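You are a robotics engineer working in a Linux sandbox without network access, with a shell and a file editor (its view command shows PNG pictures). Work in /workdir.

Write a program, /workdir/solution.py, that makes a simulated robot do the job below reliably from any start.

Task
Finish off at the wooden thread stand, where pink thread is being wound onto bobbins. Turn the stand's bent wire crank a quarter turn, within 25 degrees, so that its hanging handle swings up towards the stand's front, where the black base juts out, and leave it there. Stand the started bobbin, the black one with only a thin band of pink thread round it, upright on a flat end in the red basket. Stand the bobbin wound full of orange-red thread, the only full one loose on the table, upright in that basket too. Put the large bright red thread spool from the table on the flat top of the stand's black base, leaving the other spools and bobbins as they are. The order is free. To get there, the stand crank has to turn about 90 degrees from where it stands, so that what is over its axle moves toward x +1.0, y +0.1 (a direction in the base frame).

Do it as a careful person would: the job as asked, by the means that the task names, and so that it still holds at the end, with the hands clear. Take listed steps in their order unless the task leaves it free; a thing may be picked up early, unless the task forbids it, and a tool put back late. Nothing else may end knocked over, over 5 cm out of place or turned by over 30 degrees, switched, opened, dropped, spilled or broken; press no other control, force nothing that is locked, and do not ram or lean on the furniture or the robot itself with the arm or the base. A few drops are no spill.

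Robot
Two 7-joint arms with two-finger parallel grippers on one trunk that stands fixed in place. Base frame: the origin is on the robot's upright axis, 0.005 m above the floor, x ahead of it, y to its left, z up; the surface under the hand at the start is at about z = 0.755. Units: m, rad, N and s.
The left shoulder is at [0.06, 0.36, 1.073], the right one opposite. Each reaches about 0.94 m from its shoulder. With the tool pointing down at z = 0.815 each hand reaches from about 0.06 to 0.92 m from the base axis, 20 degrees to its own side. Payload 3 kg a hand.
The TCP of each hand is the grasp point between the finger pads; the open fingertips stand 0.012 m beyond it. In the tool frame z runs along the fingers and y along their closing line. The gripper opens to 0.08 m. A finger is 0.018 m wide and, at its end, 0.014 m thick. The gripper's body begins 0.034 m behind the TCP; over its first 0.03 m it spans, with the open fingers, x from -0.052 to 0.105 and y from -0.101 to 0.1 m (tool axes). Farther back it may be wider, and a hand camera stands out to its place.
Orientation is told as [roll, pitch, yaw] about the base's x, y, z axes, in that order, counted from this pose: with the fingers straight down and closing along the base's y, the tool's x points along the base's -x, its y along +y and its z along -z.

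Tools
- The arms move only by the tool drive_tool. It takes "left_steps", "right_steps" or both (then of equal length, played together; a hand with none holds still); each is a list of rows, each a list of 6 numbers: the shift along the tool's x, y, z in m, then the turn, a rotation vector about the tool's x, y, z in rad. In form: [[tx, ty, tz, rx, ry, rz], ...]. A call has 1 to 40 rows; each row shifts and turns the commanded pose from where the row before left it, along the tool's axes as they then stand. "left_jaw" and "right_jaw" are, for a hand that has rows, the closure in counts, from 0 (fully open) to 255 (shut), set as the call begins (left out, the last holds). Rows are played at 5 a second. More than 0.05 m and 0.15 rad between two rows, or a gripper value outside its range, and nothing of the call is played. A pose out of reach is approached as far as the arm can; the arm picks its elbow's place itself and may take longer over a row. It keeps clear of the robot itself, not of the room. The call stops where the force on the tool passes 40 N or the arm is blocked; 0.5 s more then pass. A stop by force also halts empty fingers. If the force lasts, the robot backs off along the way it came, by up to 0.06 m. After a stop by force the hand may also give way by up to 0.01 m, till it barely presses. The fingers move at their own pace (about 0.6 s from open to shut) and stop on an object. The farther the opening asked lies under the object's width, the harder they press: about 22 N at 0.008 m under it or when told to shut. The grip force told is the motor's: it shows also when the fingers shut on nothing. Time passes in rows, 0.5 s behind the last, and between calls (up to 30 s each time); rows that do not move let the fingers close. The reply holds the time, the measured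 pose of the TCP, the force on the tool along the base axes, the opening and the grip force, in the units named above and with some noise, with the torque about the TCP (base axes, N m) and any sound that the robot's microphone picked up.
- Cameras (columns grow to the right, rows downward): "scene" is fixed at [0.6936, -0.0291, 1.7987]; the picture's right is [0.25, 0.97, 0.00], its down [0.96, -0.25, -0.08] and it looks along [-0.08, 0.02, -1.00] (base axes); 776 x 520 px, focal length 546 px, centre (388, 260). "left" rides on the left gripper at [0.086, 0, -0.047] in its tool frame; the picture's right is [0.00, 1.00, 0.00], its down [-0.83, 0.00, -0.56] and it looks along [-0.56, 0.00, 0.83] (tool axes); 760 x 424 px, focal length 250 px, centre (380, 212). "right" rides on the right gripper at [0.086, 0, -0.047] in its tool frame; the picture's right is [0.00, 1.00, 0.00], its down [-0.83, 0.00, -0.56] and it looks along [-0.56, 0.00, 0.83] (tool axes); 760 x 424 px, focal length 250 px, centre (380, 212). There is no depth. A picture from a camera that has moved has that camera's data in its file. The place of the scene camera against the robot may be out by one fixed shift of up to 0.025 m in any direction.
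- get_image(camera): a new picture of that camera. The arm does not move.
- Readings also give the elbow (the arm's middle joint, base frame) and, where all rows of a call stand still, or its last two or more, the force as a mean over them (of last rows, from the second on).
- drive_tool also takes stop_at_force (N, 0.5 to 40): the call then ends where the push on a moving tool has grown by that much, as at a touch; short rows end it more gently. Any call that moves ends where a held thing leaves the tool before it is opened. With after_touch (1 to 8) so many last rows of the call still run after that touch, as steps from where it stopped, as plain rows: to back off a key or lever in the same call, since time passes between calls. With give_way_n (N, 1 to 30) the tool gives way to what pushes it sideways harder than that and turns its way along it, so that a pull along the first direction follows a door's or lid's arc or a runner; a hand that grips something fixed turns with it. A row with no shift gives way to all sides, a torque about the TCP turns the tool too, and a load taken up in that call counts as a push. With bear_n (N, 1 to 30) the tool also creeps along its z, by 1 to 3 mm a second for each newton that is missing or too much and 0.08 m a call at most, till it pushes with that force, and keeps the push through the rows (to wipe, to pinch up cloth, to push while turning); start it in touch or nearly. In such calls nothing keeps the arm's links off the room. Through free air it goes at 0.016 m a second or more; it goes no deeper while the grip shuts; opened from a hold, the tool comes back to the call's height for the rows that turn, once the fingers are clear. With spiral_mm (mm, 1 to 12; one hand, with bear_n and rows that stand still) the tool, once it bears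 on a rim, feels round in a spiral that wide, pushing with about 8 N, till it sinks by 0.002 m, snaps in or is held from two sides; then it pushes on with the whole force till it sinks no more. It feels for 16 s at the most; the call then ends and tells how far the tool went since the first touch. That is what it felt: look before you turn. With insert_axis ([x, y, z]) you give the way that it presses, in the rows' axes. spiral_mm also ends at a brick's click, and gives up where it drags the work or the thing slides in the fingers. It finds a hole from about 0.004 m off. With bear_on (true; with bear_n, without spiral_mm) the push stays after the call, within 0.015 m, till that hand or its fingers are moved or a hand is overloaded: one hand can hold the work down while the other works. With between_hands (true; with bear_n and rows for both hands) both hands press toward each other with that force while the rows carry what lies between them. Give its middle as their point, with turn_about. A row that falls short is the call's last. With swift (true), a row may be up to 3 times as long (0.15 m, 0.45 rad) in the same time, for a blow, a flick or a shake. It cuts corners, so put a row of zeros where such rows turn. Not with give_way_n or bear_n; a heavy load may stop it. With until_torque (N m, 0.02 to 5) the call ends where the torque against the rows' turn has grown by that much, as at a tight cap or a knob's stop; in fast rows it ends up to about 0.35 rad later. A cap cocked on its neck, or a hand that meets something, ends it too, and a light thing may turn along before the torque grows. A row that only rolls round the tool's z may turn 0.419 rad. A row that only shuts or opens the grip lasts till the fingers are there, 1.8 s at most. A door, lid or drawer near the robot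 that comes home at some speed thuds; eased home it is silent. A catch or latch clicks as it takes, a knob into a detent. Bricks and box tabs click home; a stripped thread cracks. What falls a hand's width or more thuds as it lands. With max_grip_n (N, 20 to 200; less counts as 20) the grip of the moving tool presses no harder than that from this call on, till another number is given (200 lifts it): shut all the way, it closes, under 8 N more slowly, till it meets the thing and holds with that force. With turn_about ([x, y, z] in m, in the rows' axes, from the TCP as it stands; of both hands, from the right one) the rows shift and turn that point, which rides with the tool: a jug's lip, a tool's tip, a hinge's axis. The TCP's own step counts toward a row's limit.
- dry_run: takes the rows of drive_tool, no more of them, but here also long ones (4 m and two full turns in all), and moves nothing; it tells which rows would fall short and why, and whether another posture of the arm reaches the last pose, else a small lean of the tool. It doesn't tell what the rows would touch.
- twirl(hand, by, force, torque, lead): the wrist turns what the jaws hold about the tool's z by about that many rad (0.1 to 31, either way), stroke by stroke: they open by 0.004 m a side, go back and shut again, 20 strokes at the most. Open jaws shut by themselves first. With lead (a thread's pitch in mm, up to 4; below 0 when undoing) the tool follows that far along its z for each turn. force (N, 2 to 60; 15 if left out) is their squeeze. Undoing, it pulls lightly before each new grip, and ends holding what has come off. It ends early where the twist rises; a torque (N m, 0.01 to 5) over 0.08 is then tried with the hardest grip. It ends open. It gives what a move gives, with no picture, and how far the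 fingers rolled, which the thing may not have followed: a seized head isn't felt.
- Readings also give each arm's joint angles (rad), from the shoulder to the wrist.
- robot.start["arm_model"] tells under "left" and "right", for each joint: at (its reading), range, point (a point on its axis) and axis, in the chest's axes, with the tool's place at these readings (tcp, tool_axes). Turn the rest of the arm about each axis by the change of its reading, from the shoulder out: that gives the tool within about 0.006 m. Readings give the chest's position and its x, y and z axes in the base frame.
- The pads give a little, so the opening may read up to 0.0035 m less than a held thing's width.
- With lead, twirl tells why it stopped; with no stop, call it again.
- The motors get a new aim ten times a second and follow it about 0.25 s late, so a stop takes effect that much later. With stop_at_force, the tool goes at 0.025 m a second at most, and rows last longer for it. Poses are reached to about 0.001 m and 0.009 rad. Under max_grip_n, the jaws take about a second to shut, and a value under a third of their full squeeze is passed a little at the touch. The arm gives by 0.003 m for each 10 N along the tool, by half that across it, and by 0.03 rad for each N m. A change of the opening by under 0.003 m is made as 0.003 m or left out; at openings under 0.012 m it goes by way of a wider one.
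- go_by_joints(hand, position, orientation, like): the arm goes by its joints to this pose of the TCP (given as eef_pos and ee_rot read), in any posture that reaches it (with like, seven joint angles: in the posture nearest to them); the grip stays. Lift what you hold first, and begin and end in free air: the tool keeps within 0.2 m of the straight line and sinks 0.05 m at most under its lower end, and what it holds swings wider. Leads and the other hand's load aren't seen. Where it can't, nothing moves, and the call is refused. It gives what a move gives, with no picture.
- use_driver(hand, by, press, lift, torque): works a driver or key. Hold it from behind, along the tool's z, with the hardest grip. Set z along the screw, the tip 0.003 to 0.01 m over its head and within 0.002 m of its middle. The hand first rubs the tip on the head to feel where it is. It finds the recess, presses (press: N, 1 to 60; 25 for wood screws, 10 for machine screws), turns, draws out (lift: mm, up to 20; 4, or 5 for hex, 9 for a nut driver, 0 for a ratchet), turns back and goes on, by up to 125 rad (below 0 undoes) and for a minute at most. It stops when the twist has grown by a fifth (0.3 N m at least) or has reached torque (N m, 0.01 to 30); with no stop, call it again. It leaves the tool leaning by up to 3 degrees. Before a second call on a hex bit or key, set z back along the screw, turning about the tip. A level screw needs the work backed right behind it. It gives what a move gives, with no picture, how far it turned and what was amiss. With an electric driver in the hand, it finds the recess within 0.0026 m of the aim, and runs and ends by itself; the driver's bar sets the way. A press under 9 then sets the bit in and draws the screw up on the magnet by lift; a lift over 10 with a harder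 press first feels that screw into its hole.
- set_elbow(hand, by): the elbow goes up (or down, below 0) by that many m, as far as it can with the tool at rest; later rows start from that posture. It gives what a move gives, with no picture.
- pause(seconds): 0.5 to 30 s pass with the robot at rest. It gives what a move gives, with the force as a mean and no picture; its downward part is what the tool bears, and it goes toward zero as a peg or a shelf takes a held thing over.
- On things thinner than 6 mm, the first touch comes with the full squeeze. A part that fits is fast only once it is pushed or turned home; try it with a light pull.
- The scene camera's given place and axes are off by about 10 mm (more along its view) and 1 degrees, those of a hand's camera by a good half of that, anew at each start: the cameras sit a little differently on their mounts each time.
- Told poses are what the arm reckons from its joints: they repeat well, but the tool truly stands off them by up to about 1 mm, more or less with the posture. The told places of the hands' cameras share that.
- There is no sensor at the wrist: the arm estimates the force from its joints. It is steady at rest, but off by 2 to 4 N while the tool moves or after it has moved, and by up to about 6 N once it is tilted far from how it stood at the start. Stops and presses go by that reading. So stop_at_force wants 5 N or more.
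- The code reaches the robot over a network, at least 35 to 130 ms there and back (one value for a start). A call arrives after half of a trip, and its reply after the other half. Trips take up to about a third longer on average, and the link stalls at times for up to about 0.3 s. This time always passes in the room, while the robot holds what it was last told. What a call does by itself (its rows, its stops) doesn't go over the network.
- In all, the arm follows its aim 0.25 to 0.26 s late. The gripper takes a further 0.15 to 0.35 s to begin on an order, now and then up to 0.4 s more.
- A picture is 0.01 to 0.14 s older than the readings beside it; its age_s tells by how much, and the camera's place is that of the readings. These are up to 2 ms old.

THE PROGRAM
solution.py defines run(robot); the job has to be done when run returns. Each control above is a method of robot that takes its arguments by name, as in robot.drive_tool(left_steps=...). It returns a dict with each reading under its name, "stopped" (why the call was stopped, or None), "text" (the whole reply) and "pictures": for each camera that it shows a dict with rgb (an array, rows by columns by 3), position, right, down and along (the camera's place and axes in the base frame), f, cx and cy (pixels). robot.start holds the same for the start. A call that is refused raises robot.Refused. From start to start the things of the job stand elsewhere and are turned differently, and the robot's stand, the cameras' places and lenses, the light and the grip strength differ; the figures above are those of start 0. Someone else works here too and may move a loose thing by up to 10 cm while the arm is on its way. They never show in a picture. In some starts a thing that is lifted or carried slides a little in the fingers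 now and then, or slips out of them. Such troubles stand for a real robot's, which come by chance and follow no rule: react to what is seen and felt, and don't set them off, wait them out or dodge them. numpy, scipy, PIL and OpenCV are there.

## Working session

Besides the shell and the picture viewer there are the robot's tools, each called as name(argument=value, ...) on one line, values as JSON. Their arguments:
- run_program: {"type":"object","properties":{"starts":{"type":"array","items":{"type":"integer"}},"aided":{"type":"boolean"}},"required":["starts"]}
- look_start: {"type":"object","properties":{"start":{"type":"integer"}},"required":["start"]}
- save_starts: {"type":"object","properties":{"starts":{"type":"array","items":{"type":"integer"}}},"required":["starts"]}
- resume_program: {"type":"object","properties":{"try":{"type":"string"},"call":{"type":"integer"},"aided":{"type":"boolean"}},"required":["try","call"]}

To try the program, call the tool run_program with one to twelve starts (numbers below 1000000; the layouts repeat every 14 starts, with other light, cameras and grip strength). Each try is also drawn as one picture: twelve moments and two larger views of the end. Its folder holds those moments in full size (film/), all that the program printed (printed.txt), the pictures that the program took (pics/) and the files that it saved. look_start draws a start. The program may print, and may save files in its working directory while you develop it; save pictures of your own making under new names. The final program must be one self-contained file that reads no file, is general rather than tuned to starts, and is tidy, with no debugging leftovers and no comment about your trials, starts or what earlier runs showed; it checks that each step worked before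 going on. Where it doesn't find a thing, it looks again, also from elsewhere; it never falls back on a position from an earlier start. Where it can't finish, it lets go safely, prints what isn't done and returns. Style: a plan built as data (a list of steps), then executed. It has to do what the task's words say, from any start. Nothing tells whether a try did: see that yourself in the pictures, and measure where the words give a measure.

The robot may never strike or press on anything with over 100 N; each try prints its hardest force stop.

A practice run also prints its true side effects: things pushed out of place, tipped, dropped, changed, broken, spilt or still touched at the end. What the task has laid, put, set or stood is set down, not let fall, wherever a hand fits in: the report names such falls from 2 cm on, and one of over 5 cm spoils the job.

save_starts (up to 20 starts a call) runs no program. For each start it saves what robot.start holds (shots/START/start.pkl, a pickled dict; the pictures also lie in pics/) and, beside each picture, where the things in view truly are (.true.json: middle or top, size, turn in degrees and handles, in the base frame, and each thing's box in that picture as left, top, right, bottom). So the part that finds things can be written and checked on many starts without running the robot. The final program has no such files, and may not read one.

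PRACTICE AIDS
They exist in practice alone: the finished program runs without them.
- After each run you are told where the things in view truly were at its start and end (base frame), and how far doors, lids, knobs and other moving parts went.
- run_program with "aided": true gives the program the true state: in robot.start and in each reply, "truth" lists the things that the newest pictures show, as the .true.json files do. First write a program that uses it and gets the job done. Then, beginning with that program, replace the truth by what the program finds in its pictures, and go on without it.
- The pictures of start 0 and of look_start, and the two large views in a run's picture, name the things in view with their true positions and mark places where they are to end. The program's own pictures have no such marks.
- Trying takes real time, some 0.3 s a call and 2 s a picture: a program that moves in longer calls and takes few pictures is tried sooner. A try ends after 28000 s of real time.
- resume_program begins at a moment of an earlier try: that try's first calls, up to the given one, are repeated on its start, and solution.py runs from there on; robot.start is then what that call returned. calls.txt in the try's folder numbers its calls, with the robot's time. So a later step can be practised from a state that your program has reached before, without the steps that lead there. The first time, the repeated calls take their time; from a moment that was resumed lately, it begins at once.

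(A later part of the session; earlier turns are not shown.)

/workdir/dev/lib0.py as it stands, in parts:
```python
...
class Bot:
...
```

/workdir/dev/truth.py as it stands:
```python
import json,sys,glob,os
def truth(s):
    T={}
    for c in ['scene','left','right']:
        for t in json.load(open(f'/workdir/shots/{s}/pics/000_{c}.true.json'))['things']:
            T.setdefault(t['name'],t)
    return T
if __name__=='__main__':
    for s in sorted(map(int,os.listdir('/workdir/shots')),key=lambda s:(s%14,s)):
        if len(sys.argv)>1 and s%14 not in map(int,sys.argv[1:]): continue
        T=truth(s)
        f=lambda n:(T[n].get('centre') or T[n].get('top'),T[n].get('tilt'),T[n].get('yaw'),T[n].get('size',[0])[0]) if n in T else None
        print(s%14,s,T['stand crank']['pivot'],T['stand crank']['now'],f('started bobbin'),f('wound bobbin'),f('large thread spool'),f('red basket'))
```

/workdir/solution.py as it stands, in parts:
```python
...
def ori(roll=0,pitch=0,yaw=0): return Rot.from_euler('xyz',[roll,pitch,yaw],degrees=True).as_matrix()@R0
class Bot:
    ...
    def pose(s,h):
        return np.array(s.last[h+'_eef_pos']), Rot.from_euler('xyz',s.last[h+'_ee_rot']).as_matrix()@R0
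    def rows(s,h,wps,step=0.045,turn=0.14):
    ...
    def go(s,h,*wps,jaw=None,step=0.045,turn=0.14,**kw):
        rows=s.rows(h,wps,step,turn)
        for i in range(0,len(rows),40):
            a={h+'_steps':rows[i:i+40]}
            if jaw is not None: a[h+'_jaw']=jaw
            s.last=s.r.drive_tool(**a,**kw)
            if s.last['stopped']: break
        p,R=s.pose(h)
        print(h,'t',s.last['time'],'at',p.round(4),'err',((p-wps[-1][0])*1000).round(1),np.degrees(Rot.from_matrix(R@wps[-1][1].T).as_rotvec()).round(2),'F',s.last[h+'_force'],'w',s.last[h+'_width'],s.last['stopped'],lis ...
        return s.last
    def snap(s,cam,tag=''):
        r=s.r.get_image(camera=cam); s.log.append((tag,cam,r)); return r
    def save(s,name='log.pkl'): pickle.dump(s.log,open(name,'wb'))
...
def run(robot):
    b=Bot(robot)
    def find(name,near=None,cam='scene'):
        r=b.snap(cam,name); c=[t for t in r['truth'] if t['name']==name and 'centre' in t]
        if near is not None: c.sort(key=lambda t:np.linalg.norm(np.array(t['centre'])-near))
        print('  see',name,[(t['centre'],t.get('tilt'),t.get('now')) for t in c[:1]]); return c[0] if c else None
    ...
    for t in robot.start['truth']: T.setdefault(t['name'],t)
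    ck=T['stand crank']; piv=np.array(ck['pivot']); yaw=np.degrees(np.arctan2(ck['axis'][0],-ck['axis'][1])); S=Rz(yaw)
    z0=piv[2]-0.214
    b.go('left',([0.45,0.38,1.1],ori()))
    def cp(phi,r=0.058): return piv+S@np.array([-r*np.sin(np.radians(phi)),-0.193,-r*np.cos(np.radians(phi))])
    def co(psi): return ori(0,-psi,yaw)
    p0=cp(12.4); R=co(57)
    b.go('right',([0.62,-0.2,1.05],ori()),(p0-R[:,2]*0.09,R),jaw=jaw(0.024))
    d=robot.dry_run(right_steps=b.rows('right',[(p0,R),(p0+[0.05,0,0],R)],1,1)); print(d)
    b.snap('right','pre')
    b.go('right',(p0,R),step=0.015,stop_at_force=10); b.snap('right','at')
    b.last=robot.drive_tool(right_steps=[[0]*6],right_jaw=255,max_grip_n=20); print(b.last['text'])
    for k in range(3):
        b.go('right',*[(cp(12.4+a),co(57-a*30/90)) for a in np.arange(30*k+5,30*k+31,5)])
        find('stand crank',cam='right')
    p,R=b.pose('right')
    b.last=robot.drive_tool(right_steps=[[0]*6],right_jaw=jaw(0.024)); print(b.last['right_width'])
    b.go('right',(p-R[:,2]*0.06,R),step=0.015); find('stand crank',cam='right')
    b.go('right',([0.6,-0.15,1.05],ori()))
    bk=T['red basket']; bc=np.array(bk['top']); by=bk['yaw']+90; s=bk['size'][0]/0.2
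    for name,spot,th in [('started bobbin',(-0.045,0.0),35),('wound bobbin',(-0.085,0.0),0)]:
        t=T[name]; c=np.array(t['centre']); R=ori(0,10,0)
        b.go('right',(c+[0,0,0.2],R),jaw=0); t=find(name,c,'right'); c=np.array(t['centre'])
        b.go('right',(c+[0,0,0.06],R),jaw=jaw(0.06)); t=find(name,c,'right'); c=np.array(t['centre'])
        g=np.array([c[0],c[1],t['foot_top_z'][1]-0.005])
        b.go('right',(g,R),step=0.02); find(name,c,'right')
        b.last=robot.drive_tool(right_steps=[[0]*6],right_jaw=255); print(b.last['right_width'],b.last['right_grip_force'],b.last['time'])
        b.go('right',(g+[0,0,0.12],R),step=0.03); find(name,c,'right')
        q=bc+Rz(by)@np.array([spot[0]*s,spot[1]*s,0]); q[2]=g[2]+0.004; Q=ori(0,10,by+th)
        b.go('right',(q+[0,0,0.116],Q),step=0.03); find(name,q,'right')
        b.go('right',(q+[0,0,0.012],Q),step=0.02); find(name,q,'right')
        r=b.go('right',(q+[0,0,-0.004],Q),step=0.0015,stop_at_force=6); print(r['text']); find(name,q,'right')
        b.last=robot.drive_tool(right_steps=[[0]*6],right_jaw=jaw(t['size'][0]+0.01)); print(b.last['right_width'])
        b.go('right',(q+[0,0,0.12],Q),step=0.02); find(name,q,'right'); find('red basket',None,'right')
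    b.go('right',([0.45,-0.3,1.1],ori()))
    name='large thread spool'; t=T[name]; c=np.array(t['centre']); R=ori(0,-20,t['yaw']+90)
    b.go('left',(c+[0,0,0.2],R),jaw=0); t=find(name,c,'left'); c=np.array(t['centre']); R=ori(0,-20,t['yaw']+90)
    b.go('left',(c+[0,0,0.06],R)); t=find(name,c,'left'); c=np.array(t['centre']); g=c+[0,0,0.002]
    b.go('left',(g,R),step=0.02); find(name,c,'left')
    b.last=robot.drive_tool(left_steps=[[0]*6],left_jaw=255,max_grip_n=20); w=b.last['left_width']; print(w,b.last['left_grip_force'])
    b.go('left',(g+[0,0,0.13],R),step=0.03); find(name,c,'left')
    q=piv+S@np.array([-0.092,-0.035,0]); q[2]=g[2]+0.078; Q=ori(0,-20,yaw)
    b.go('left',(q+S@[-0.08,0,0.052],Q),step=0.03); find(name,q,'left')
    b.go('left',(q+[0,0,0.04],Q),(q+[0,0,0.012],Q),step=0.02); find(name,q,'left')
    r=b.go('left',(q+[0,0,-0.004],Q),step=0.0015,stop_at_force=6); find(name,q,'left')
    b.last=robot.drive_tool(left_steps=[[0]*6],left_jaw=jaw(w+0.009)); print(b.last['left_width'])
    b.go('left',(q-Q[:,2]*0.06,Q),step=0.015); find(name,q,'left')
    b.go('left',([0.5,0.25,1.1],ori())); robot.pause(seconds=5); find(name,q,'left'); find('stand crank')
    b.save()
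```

View /workdir/dev/m1.png

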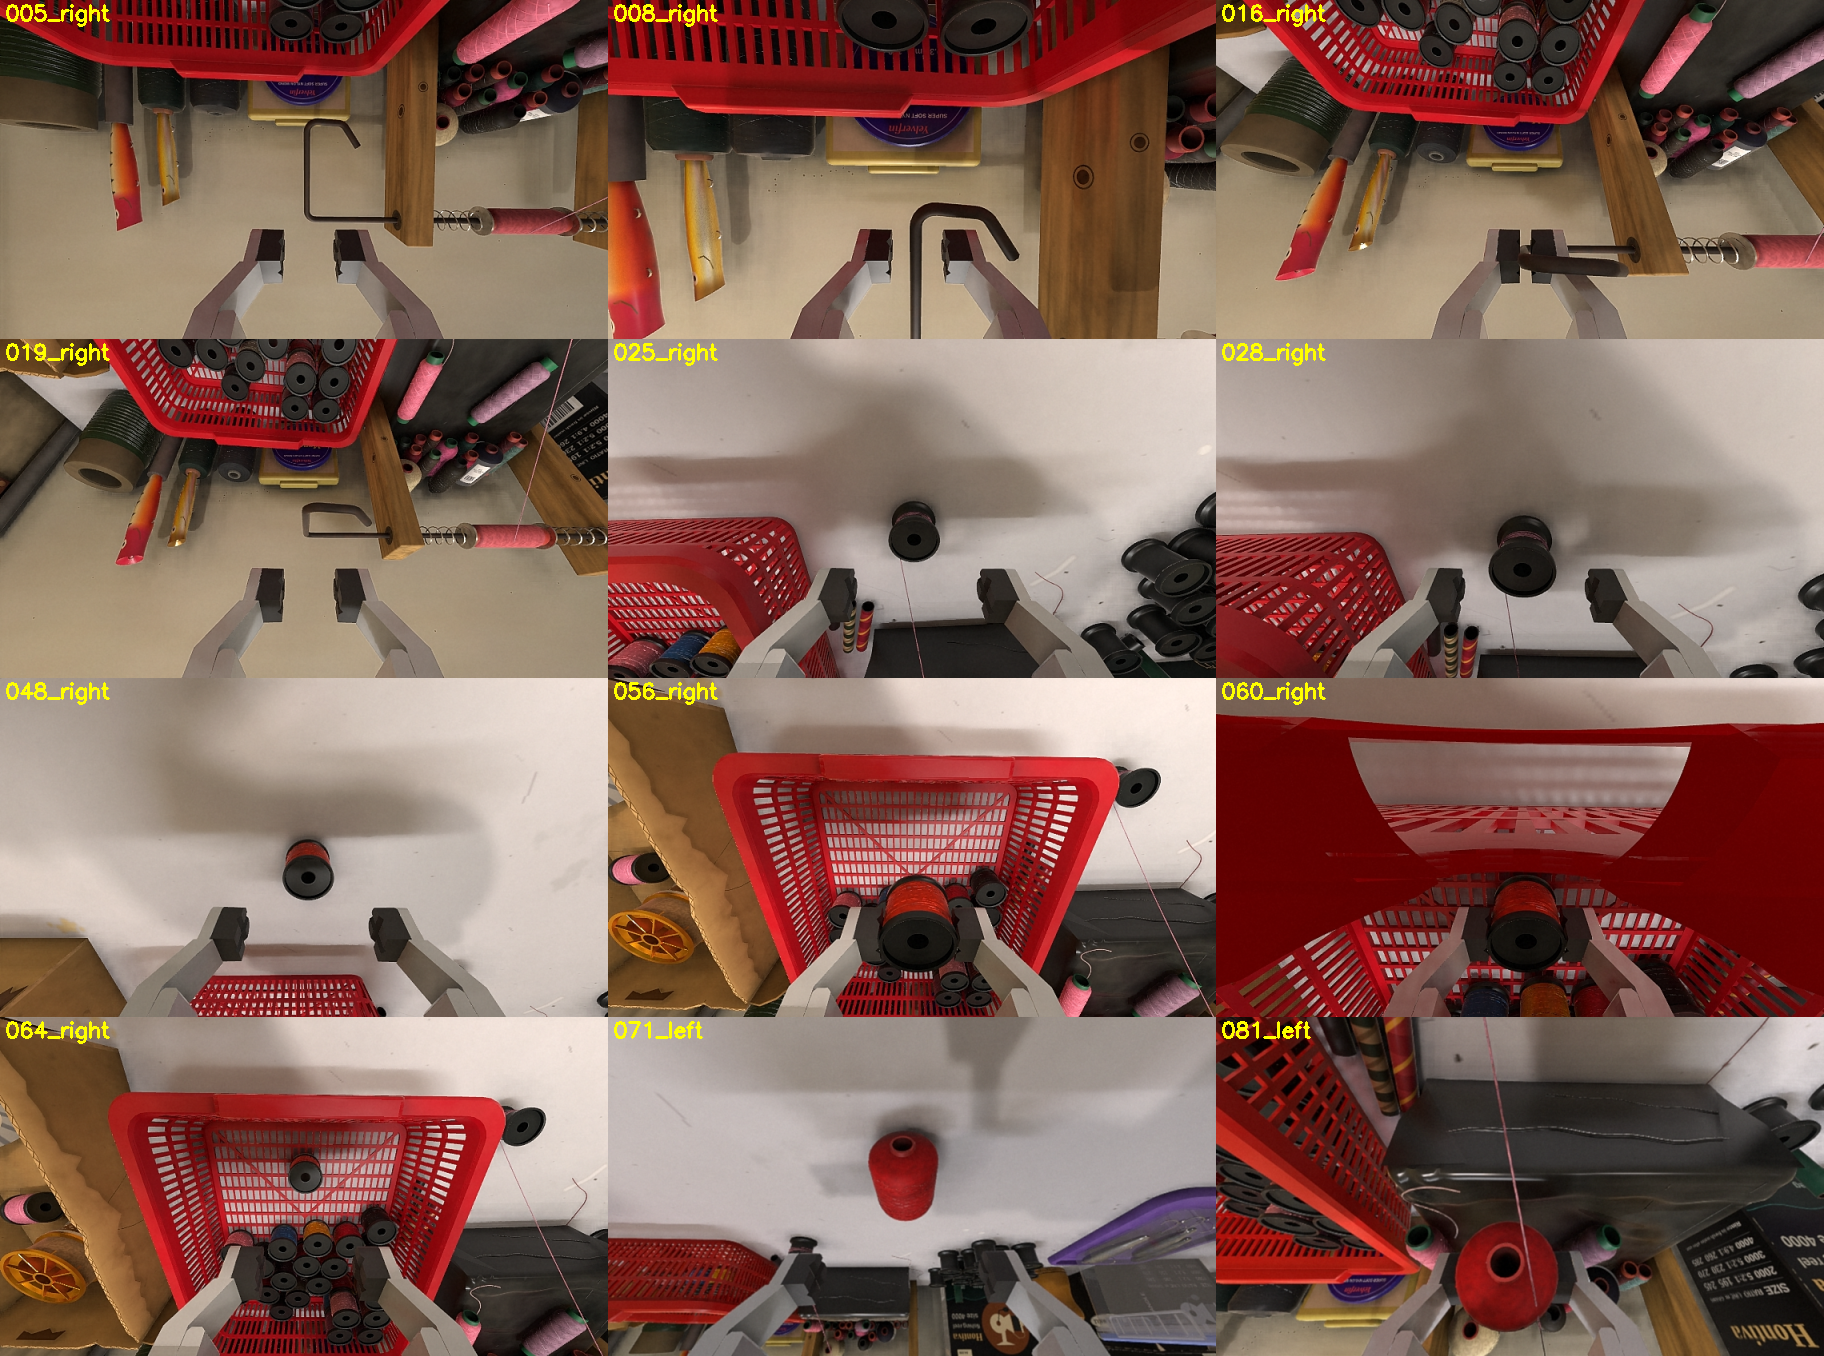

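```bash
cd /workdir; python3 - <<'E'
s=open('solution.py').read()
s=s.replace("""        find('stand crank',cam='right')
    p,R""","""        find('started bobbin')
    p,R""")
s=s.replace("d=robot.dry_run(right_steps=b.rows('right',[(p0,R),(p0+[0.05,0,0],R)],1,1)); print(d)","find('started bobbin')")
s=s.replace("print(b.last['text'])","").replace("print(r['text']); ","")
s=s.replace("b.go('right',([0.6,-0.15,1.05],ori()))\n","b.go('right',([0.6,-0.25,1.05],ori())); find('started bobbin')\n")
s=s.replace("t=T[name]; c=np.array(t['centre']); R=ori(0,10,0)","t=T[name]; c=np.array(t['centre']); R=ori(0,14,-60 if c[0]>0.6 and name[0]=='s' else 0)")
s=s.replace("Q=ori(0,10,by+th)","Q=ori(0,14,by+th)")
s=s.replace("def find(name,near=None,cam='scene'):","def find(name,near=None,cam='scene'):\n        near=None if near is None else np.array(b.pose(cam)[0] if name!='wound bobbin' or b.last['right_width']<0.036 else near)")
s=s.replace("print(h,'t',s.last['time'],'at',p.round(4),'err',((p-wps[-1][0])*1000).round(1),np.degrees(Rot.from_matrix(R@wps[-1][1].T).as_rotvec()).round(2),'F',s.last[h+'_force'],'w',s.last[h+'_width'],s.last['stopped'],list(s.last.get('pictures',{})))","print(h,'t',s.last['time'],'at',p.round(3),'err',((p-wps[-1][0])*1000).round(0),'F',s.last[h+'_force'],'w',s.last[h+'_width'],(s.last['stopped'] or '')[:110])")
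s=s.replace("b.save()","print('.'*3000)")
s=s.replace("b.snap('right','pre')","pass").replace("; b.snap('right','at')","")
open('solution.py','w').write(s)
E
python3 - <<'E'
import pickle
import sys; sys.path.insert(0,'/workdir/dev')
from truth import truth
import numpy as np
for s in range(14):
    d=pickle.load(open(f'/workdir/shots/{s}/start.pkl','rb')); T=truth(s); c=T['stand crank']; a=np.arctan2(c['axis'][0],-c['axis'][1]); S=np.array([[np.cos(a),-np.sin(a)],[np.sin(a),np.cos(a)]])
    f=lambda n:((np.array((T[n].get('centre') or T[n]['top'])[:2])-c['pivot'][:2])@S).round(3)
    print(s,np.round(d['left_eef_pos'],2),np.round(d['right_eef_pos'],2),np.round(d['right_ee_rot'],1),[int(d['pictures'][k]['f']) for k in('left','right','scene')],'bask',f('red basket'),'st',f('started bobbin'),'wo',f('wound bobbin'),'sp',f('large thread spool'))
E
```

```text
0 [0.63 0.2  1.07] [ 0.48 -0.23  1.07] [0. 0. 0.] [250, 250, 545] bask [-0.142 -0.242] st [-0.267 -0.035] wo [-0.412 -0.176] sp [-0.414  0.099]
1 [0.56 0.15 1.05] [ 0.46 -0.32  1.13] [0. 0. 0.] [250, 250, 630] bask [-0.143 -0.242] st [-0.289  0.02 ] wo [-0.457 -0.04 ] sp [-0.414  0.1  ]
2 [0.59 0.18 1.06] [ 0.58 -0.3   1.04] [0. 0. 0.] [250, 250, 714] bask [-0.143 -0.242] st [-0.399  0.002] wo [-0.414 -0.087] sp [-0.413  0.102]
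3 [0.65 0.2  1.02] [ 0.52 -0.36  1.06] [0. 0. 0.] [250, 250, 562] bask [-0.143 -0.242] st [-0.403 -0.044] wo [-0.482 -0.091] sp [-0.414  0.1  ]
4 [0.56 0.19 1.03] [ 0.57 -0.34  1.04] [0. 0. 0.] [250, 250, 479] bask [-0.144 -0.242] st [-0.314 -0.056] wo [-0.494 -0.144] sp [-0.414  0.102]
5 [0.62 0.15 1.04] [ 0.53 -0.26  1.09] [ 0.  0. -0.] [250, 250, 483] bask [-0.144 -0.241] st [-0.294 -0.049] wo [-0.472 -0.066] sp [-0.414  0.102]
6 [0.55 0.22 1.08] [ 0.54 -0.27  1.06] [0. 0. 0.] [250, 250, 500] bask [-0.142 -0.243] st [-0.456 -0.065] wo [-0.512 -0.135] sp [-0.415  0.097]
7 [0.56 0.19 1.09] [ 0.53 -0.32  1.09] [0. 0. 0.] [250, 250, 541] bask [-0.143 -0.243] st [-0.333  0.026] wo [-0.396 -0.164] sp [-0.414  0.1  ]
8 [0.48 0.2  1.1 ] [ 0.55 -0.36  1.12] [0. 0. 0.] [250, 250, 714] bask [-0.142 -0.242] st [-0.285 -0.006] wo [-0.421 -0.057] sp [-0.413  0.099]
9 [0.62 0.15 1.13] [ 0.46 -0.24  1.08] [0. 0. 0.] [250, 250, 608] bask [-0.142 -0.242] st [-0.416 -0.02 ] wo [-0.485 -0.083] sp [-0.414  0.098]
10 [0.61 0.3  1.14] [ 0.59 -0.22  1.04] [0. 0. 0.] [250, 250, 512] bask [-0.142 -0.242] st [-0.274  0.033] wo [-0.453 -0.048] sp [-0.414  0.098]
11 [0.62 0.28 1.11] [ 0.54 -0.25  1.1 ] [0. 0. 0.] [250, 250, 554] bask [-0.144 -0.241] st [-0.303  0.004] wo [-0.392 -0.159] sp [-0.414  0.102]
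12 [0.51 0.14 1.05] [ 0.57 -0.33  1.07] [ 0. -0. -0.] [250, 250, 714] bask [-0.143 -0.242] st [-0.328 -0.035] wo [-0.399 -0.156] sp [-0.413  0.1  ]
13 [0.59 0.3  1.11] [ 0.6  -0.31  1.09] [0. 0. 0.] [250, 250, 591] bask [-0.143 -0.242] st [-0.263  0.041] wo [-0.378 -0.118] sp [-0.414  0.099]
```

run_program(starts=[0,5], aided=true)

```text
start 0: the program ran to its end; ended at 91 s after 77 calls; force stops 0; side effects: none; picture: runs/005_start0/film.png
truly, at the start (base frame, m): stand crank middle [0.925, 0.047, 0.955], turned to 0.0 degrees (shut 0.0, open 360.0); started bobbin middle [0.658, 0.054, 0.77], turned -121.0 degrees; red basket top [0.806, -0.138, 0.758], turned -88.0 degrees; wound bobbin middle [0.53, -0.102, 0.77], turned 166.0 degrees; large thread spool middle [0.498, 0.171, 0.774], turned -84.0 degrees; thread stand base top [0.842, 0.111, 0.833], turned -84.0 degrees; empty bobbin middle [0.702, 0.252, 0.77], turned -23.0 degrees; empty bobbin middle [0.657, 0.29, 0.77], turned -45.0 degrees; right lid clip middle [0.621, 0.428, 0.849], turned to 0.0 degrees (shut 0.0, open 95.0); empty bobbin middle [0.691, 0.285, 0.77], turned -45.0 degrees; empty bobbin middle [0.676, 0.319, 0.77], turned -70.0 degrees; supply spool middle [0.921, 0.115, 0.969], turned to 0.0 degrees (shut 0.0, open 360.0); empty bobbin middle [0.734, 0.282, 0.77], turned -79.0 degrees; empty bobbin middle [0.713, 0.317, 0.77], turned -24.0 degrees; empty bobbin middle [0.664, 0.352, 0.77], turned -33.0 degrees; small thread spool middle [0.861, 0.119, 0.842], turned -107.0 degrees
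truly, at the end (base frame, m): stand crank middle [0.914, 0.045, 0.972], turned to -86.9 degrees (shut 0.0, open 360.0); started bobbin middle [0.763, -0.137, 0.774], turned 13.0 degrees; red basket top [0.806, -0.138, 0.758], turned -88.0 degrees; wound bobbin middle [0.722, -0.141, 0.774], turned 168.0 degrees; large thread spool middle [0.832, 0.075, 0.852], turned -83.0 degrees; thread stand base top [0.842, 0.111, 0.833], turned -83.0 degrees; right lid clip middle [0.621, 0.428, 0.849], turned to 0.0 degrees (shut 0.0, open 95.0); front lid clip middle [0.519, 0.483, 0.849], turned to 0.0 degrees (shut 0.0, open 95.0); clip lid middle [0.613, 0.494, 0.858], turned -84.0 degrees; empty bobbin middle [0.657, 0.29, 0.77], turned -45.0 degrees; empty bobbin middle [0.676, 0.319, 0.77], turned -70.0 degrees; empty bobbin middle [0.664, 0.352, 0.77], turned -33.0 degrees; empty bobbin middle [0.691, 0.285, 0.77], turned -45.0 degrees; filament tape roll middle [0.669, -0.436, 0.814], turned 125.0 degrees; empty bobbin middle [0.702, 0.252, 0.77], turned -23.0 degrees; treble hook middle [0.564, 0.451, 0.769], turned -167.0 degrees
truly, parts that move: stand crank turns from 0 (shut) to 360 (open) degrees: 0 at the start, -87.5 to 0 on the way, -86.9 at the end; right lid clip turns from 0 (shut) to 95 (open) degrees: 0 at the start, 0 to 0 on the way, 0 at the end; supply spool turns from 0 (shut) to 360 (open) degrees: 0 at the start, 0 to 99 on the way, 99 at the end; front lid clip turns from 0 (shut) to 95 (open) degrees: 0 at the start, 0 to 0 on the way, 0 at the end; left lid clip turns from 0 (shut) to 95 (open) degrees: 0 at the start, 0 to 0 on the way, 0 at the end; back lid clip turns from 0 (shut) to 95 (open) degrees: 0 at the start, 0 to 0 on the way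, 0 at the end
.................................................................................................................................................................................................................................................................................................................................................................................................................................................................................................................................................................................................................................................................................................................................................................................................................................................................................................................................................................................................................................................................................................................................................................................................................................................................................................................................................................................................................................................................................................................................................................................................................................................................................................................................................................................................................................................................................................................................................................................................................................................................................................................................................................................................................................................................................................................................................................................................................................................................................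..................................................................................................................

start 5: the program ran to its end; ended at 92 s after 77 calls; force stops 0; side effects: started bobbin tipped; picture: runs/005_start5/film.png
truly, at the start (base frame, m): stand crank middle [0.857, -0.05, 0.951], turned to 0.0 degrees (shut 0.0, open 360.0); started bobbin middle [0.568, -0.024, 0.765], turned 153.0 degrees; red basket top [0.716, -0.218, 0.754], turned -95.0 degrees; wound bobbin middle [0.389, -0.039, 0.765], turned 2.0 degrees; large thread spool middle [0.449, 0.128, 0.77], turned -91.0 degrees; thread stand base top [0.783, 0.025, 0.829], turned -91.0 degrees; empty bobbin middle [0.662, 0.182, 0.765], turned -31.0 degrees; empty bobbin middle [0.622, 0.226, 0.765], turned -53.0 degrees; empty bobbin middle [0.655, 0.217, 0.765], turned -52.0 degrees; supply spool middle [0.862, 0.019, 0.965], turned to 0.0 degrees (shut 0.0, open 360.0); right lid clip middle [0.603, 0.367, 0.845], turned to 0.0 degrees (shut 0.0, open 95.0); empty bobbin middle [0.698, 0.208, 0.765], turned -86.0 degrees; empty bobbin middle [0.645, 0.252, 0.765], turned -77.0 degrees; empty bobbin middle [0.681, 0.245, 0.765], turned -32.0 degrees; small thread spool middle [0.803, 0.03, 0.838], turned -114.0 degrees; empty bobbin middle [0.637, 0.286, 0.765], turned -40.0 degrees
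truly, at the end (base frame, m): stand crank middle [0.846, -0.048, 0.968], turned to -86.8 degrees (shut 0.0, open 360.0); started bobbin middle [0.588, -0.076, 0.766], turned 57.0 degrees; red basket top [0.717, -0.218, 0.754], turned -95.0 degrees; wound bobbin middle [0.638, -0.21, 0.768], turned -3.0 degrees; large thread spool middle [0.769, -0.012, 0.848], turned -91.0 degrees; thread stand base top [0.783, 0.027, 0.829], turned -91.0 degrees; right lid clip middle [0.603, 0.367, 0.845], turned to 0.0 degrees (shut 0.0, open 95.0); front lid clip middle [0.509, 0.435, 0.845], turned to 0.0 degrees (shut 0.0, open 95.0); clip lid middle [0.604, 0.434, 0.854], turned -91.0 degrees; empty bobbin middle [0.622, 0.226, 0.765], turned -53.0 degrees; filament tape roll middle [0.542, -0.497, 0.811], turned 117.0 degrees; empty bobbin middle [0.637, 0.286, 0.765], turned -40.0 degrees; empty bobbin middle [0.645, 0.252, 0.765], turned -77.0 degrees; back lid clip middle [0.699, 0.432, 0.845], turned to 0.0 degrees (shut 0.0, open 95.0); empty bobbin middle [0.655, 0.217, 0.765], turned -52.0 degrees; left lid clip middle [0.605, 0.5, 0.845], turned to 0.0 degrees (shut 0.0, open 95.0)
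truly, parts that move: stand crank turns from 0 (shut) to 360 (open) degrees: 0 at the start, -87.1 to 0 on the way, -86.8 at the end; supply spool turns from 0 (shut) to 360 (open) degrees: 0 at the start, 0 to 0 on the way, 0 at the end; right lid clip turns from 0 (shut) to 95 (open) degrees: 0 at the start, 0 to 0 on the way, 0 at the end; front lid clip turns from 0 (shut) to 95 (open) degrees: 0 at the start, 0 to 0 on the way, 0 at the end; left lid clip turns from 0 (shut) to 95 (open) degrees: 0 at the start, 0 to 0 on the way, 0 at the end; back lid clip turns from 0 (shut) to 95 (open) degrees: 0 at the start, 0 to 0 on the way, 0 at the end
..........................................................................................................................................................................................................................................................................................................................................................................................................................................................................................................................................................................................................................................................................................................................................................................................................................................................................................................................................................................................................................................................................................................................................................................................................................................................................................................................................................................................................................................................................................................................................................................................................................................................................................................................................................................................................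.........................................................................................................................................................................................................................................................................................................................................................................................................................................................................................................................................................................................................................................................................................................................................................................................
```

```bash
cd /workdir; for s in 0 5; do echo == $s; head -33 runs/005_start$s/printed.txt | cut -c1-200 | sed -e 's/see started bobbin/SB/' | tr '\n' '|' | sed -e 's/|right t/\nt/g'; echo; done
```

```text
== 0
left t 1.8 at [0.45  0.38  1.099] err [-0.  0. -1.] F [1.9, -0.7, -0.8] w 0.0799 
t 5.5 at [ 0.853 -0.084  0.963] err [-1. -0.  1.] F [0.7, 2.5, -0.1] w 0.0241 |  SB [([0.658, 0.054, 0.77], 0, None)]
t 10.5 at [ 0.929 -0.075  0.912] err [ 0. -0. -1.] F [1.4, 2.5, 0.2] w 0.0241 
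t 13.4 at [ 0.903 -0.078  0.926] err [ 0. -0. -1.] F [0.8, 1.1, -2.2] w 0.0052 |  SB [([0.662, 0.055, 0.77], 0, None)]
t 15.2 at [ 0.886 -0.08   0.951] err [-0.  0. -0.] F [0.0, -1.3, -3.7] w 0.0052 |  SB [([0.666, 0.056, 0.77], 0, None)]
t 17.1 at [ 0.885 -0.08   0.981] err [-0.  0. -0.] F [1.6, 1.4, -3.2] w 0.0052 |  SB [([0.67, 0.057, 0.77], 0, None)]|0.0244
t 19.8 at [ 0.857 -0.083  1.035] err [-1. -0.  0.] F [0.4, 0.4, 0.2] w 0.0244 |  see stand crank [([0.914, 0.045, 0.972], None, -87.4)]
t 21.9 at [ 0.601 -0.251  1.05 ] err [ 1. -1.  0.] F [-1.1, -1.0, -0.8] w 0.0244 |  SB [([0.67, 0.057, 0.77], 0, None)]
t 24.4 at [0.656 0.054 0.969] err [-2.  0. -1.] F [-1.5, -0.8, -1.3] w 0.0799 |  SB [([0.67, 0.057, 0.77], 0, None)]
t 25.8 at [0.67  0.058 0.831] err [0. 2. 1.] F [-1.4, -0.2, 1.0] w 0.0599 |  SB [([0.67, 0.057, 0.77], 0, None)]
t 27.0 at [0.67  0.056 0.78 ] err [-0. -1. -0.] F [-1.0, 1.7, 0.6] w 0.0599 |  SB [([0.67, 0.057, 0.77], 0, None)]|0.0326 22.0 28.7
t 30.1 at [0.67  0.058 0.9  ] err [ 0.  1. -0.] F [-1.1, 0.6, 0.9] w 0.0326 |  SB [([0.67, 0.057, 0.889], 1, None)]
t 33.5 at [ 0.762 -0.141  0.899] err [ 0. -1. -1.] F [-1.3, -0.5, -0.7] w 0.0326 |  SB [([0.761, -0.141, 0.889], 0, None)]
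t 35.3 at [ 0.761 -0.14   0.797] err [-0.  0.  1.] F [-0.6, -0.2, -0.7] w 0.0326 |  SB [([0.76, -0.139, 0.787], 1, None)]
t 38.5 at [ 0.761 -0.138  0.784] err [0. 1. 4.] F [-0.8, 0.5, 0.2] w 0.0326 stopped in row 12 (right hand): the force on the tool changed by as much as was asked; the commanded pose now |  SB [([0.761, -0.139, 0.774], 0, None)]|0.0433
t 41.3 at [ 0.76  -0.14   0.904] err [-1. -0. -0.] F [-1.5, 0.3, 1.0] w 0.0433 |  SB [([0.763, -0.137, 0.774], 0, None)]|
== 5
left t 2.0 at [0.45 0.38 1.1 ] err [-0.  0. -0.] F [0.3, 0.6, 0.0] w 0.0799 
t 5.9 at [ 0.772 -0.171  0.958] err [ 0. -1.  1.] F [0.3, -0.1, 1.5] w 0.0244 |  SB [([0.568, -0.024, 0.765], 0, None)]
t 10.9 at [ 0.847 -0.17   0.909] err [-0.  1.  0.] F [0.8, -1.9, 0.9] w 0.0244 
t 14.6 at [ 0.821 -0.17   0.92 ] err [ 0.  1. -2.] F [0.6, -4.2, -4.3] w 0.0053 |  SB [([0.571, -0.024, 0.765], 0, None)]
t 16.5 at [ 0.805 -0.17   0.948] err [0. 1. 1.] F [-0.8, 2.0, -3.4] w 0.0053 |  SB [([0.576, -0.023, 0.765], 0, None)]
t 18.4 at [ 0.803 -0.17   0.978] err [-1.  0.  0.] F [0.1, 0.5, -3.9] w 0.0053 |  SB [([0.58, -0.023, 0.765], 0, None)]|0.0241
t 21.1 at [ 0.775 -0.17   1.03 ] err [-0. -0. -1.] F [1.0, -0.3, -0.5] w 0.0241 |  see stand crank [([0.846, -0.048, 0.968], None, -86.9)]
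t 22.8 at [ 0.6   -0.249  1.052] err [-0.  1.  2.] F [0.8, 0.7, 0.3] w 0.0241 |  SB [([0.58, -0.023, 0.765], 0, None)]
t 24.7 at [ 0.567 -0.024  0.965] err [-1.  0.  0.] F [0.0, -1.3, 1.8] w 0.0799 |  SB [([0.58, -0.023, 0.765], 0, None)]
t 26.2 at [ 0.58  -0.023  0.825] err [ 0.  0. -0.] F [0.0, -0.9, 1.9] w 0.0601 |  SB [([0.58, -0.023, 0.765], 0, None)]
t 27.5 at [ 0.583 -0.019  0.788] err [ 3.  4. 15.] F [-2.3, 5.0, 30.0] w 0.0601 |  SB [([0.58, -0.023, 0.765], 0, None)]|0.03 17.8 29.4
t 30.7 at [ 0.58  -0.034  0.878] err [ -0. -11. -15.] F [-0.2, -0.7, -1.0] w 0.03 |  SB [([0.574, -0.031, 0.855], 6, None)]
t 32.2 at [ 0.619 -0.108  0.884] err [-56. 107.  -9.] F [0.0, 0.6, 1.3] w 0.0073 stopped in row 3 (right hand): the held thing left the tool; the commanded pose is now the measured one|  SB [([0.588, -0.075, 0.766], 90, None)]
t 34.6 at [ 0.674 -0.214  0.788] err [-0.  0. -1.] F [-0.4, 0.3, 1.5] w 0.0 |  SB [([0.588, -0.076, 0.766], 90, None)]
t 37.5 at [ 0.674 -0.214  0.773] err [-0. -0.  0.] F [-0.6, 0.4, 2.1] w 0.0 |  SB [([0.588, -0.076, 0.766], 90, None)]|0.0406
t 41.0 at [ 0.674 -0.213  0.896] err [-0.  1. -1.] F [-0.5, 0.2, 0.6] w 0.0406 |  SB [([0.588, -0.076, 0.766], 90, None)]|
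```

```bash
cd /workdir; cp solution.py dev/aided1.py
cat dev/lib0.py | sed -e '/print(h,/d' > solution.py; cat >> solution.py <<'E'
def Rz(a): return Rot.from_euler('z',a,degrees=True).as_matrix()
OVER=[((0.55,0.25,1.10),(0,0,0)),((0.62,0.28,1.05),(0,-15,35)),((0.66,0.24,1.05),(20,-10,10)),((0.70,0.16,1.06),(0,12,0)),((0.68,0.14,1.04),(0,-35,0)),((0.62,0.08,1.05),(-20,-15,-5)),((0.66,0.04,1.05),(0,-10,-35))]
def run(robot):
    b=Bot(robot); T={}
    for t in robot.start['truth']: T.setdefault(t['name'],t)
    ck=T['stand crank']; piv=np.array(ck['pivot']); yaw=np.degrees(np.arctan2(ck['axis'][0],-ck['axis'][1])); S=Rz(yaw); z0=piv[2]-0.214
    def view(h,tag,cam,o):
        R=ori(*o); b.go(h,(np.array(cam)-R@[0.086,0,-0.047],R)); b.snap(h,tag)
    def over(h):
        m=-1 if h=='right' else 1
        for p,o in OVER:
            b.go(h,([p[0],m*p[1],p[2]],ori(-m*o[0],o[1],-m*o[2]))); b.snap(h,'over')
    def thing(h,n):
        c=np.array(T[n]['centre']); c[2]=z0
        for d in [(-0.15,0.08,0.19),(-0.15,-0.08,0.19),(-0.04,0,0.19)]: view(h,n,c+d,(0,0,0))
    b.log.append(('start','all',robot.start))
    b.go('left',([0.40,0.38,1.12],ori())); over('right')
    e=piv+S@[0,-0.193,0]
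    for d,o in [((-0.19,0.05,0.0),(0,-45,yaw-10)),((-0.16,-0.03,0.08),(0,-30,yaw+10)),((-0.18,-0.08,-0.03),(0,-55,yaw+20))]: view('right','crank',e+S@d,o)
    bc=np.array(T['red basket']['top']); B=Rz(T['red basket']['yaw']+90)
    for d in [(-0.15,0.05,0.27),(-0.15,-0.05,0.27),(-0.12,0,0.2)]: view('right','basket',bc+B@d,(0,14,T['red basket']['yaw']+90))
    thing('right','started bobbin'); thing('right','wound bobbin')
    b.go('right',([0.40,-0.36,1.12],ori())); b.snap('scene','scene'); over('left')
    for d in [(-0.24,0.06,0.10),(-0.23,-0.02,0.05)]: view('left','base',piv+S@d,(0,-15,yaw-10))
    thing('left','large thread spool')
    b.save()
E
```

```text
(no output)
```

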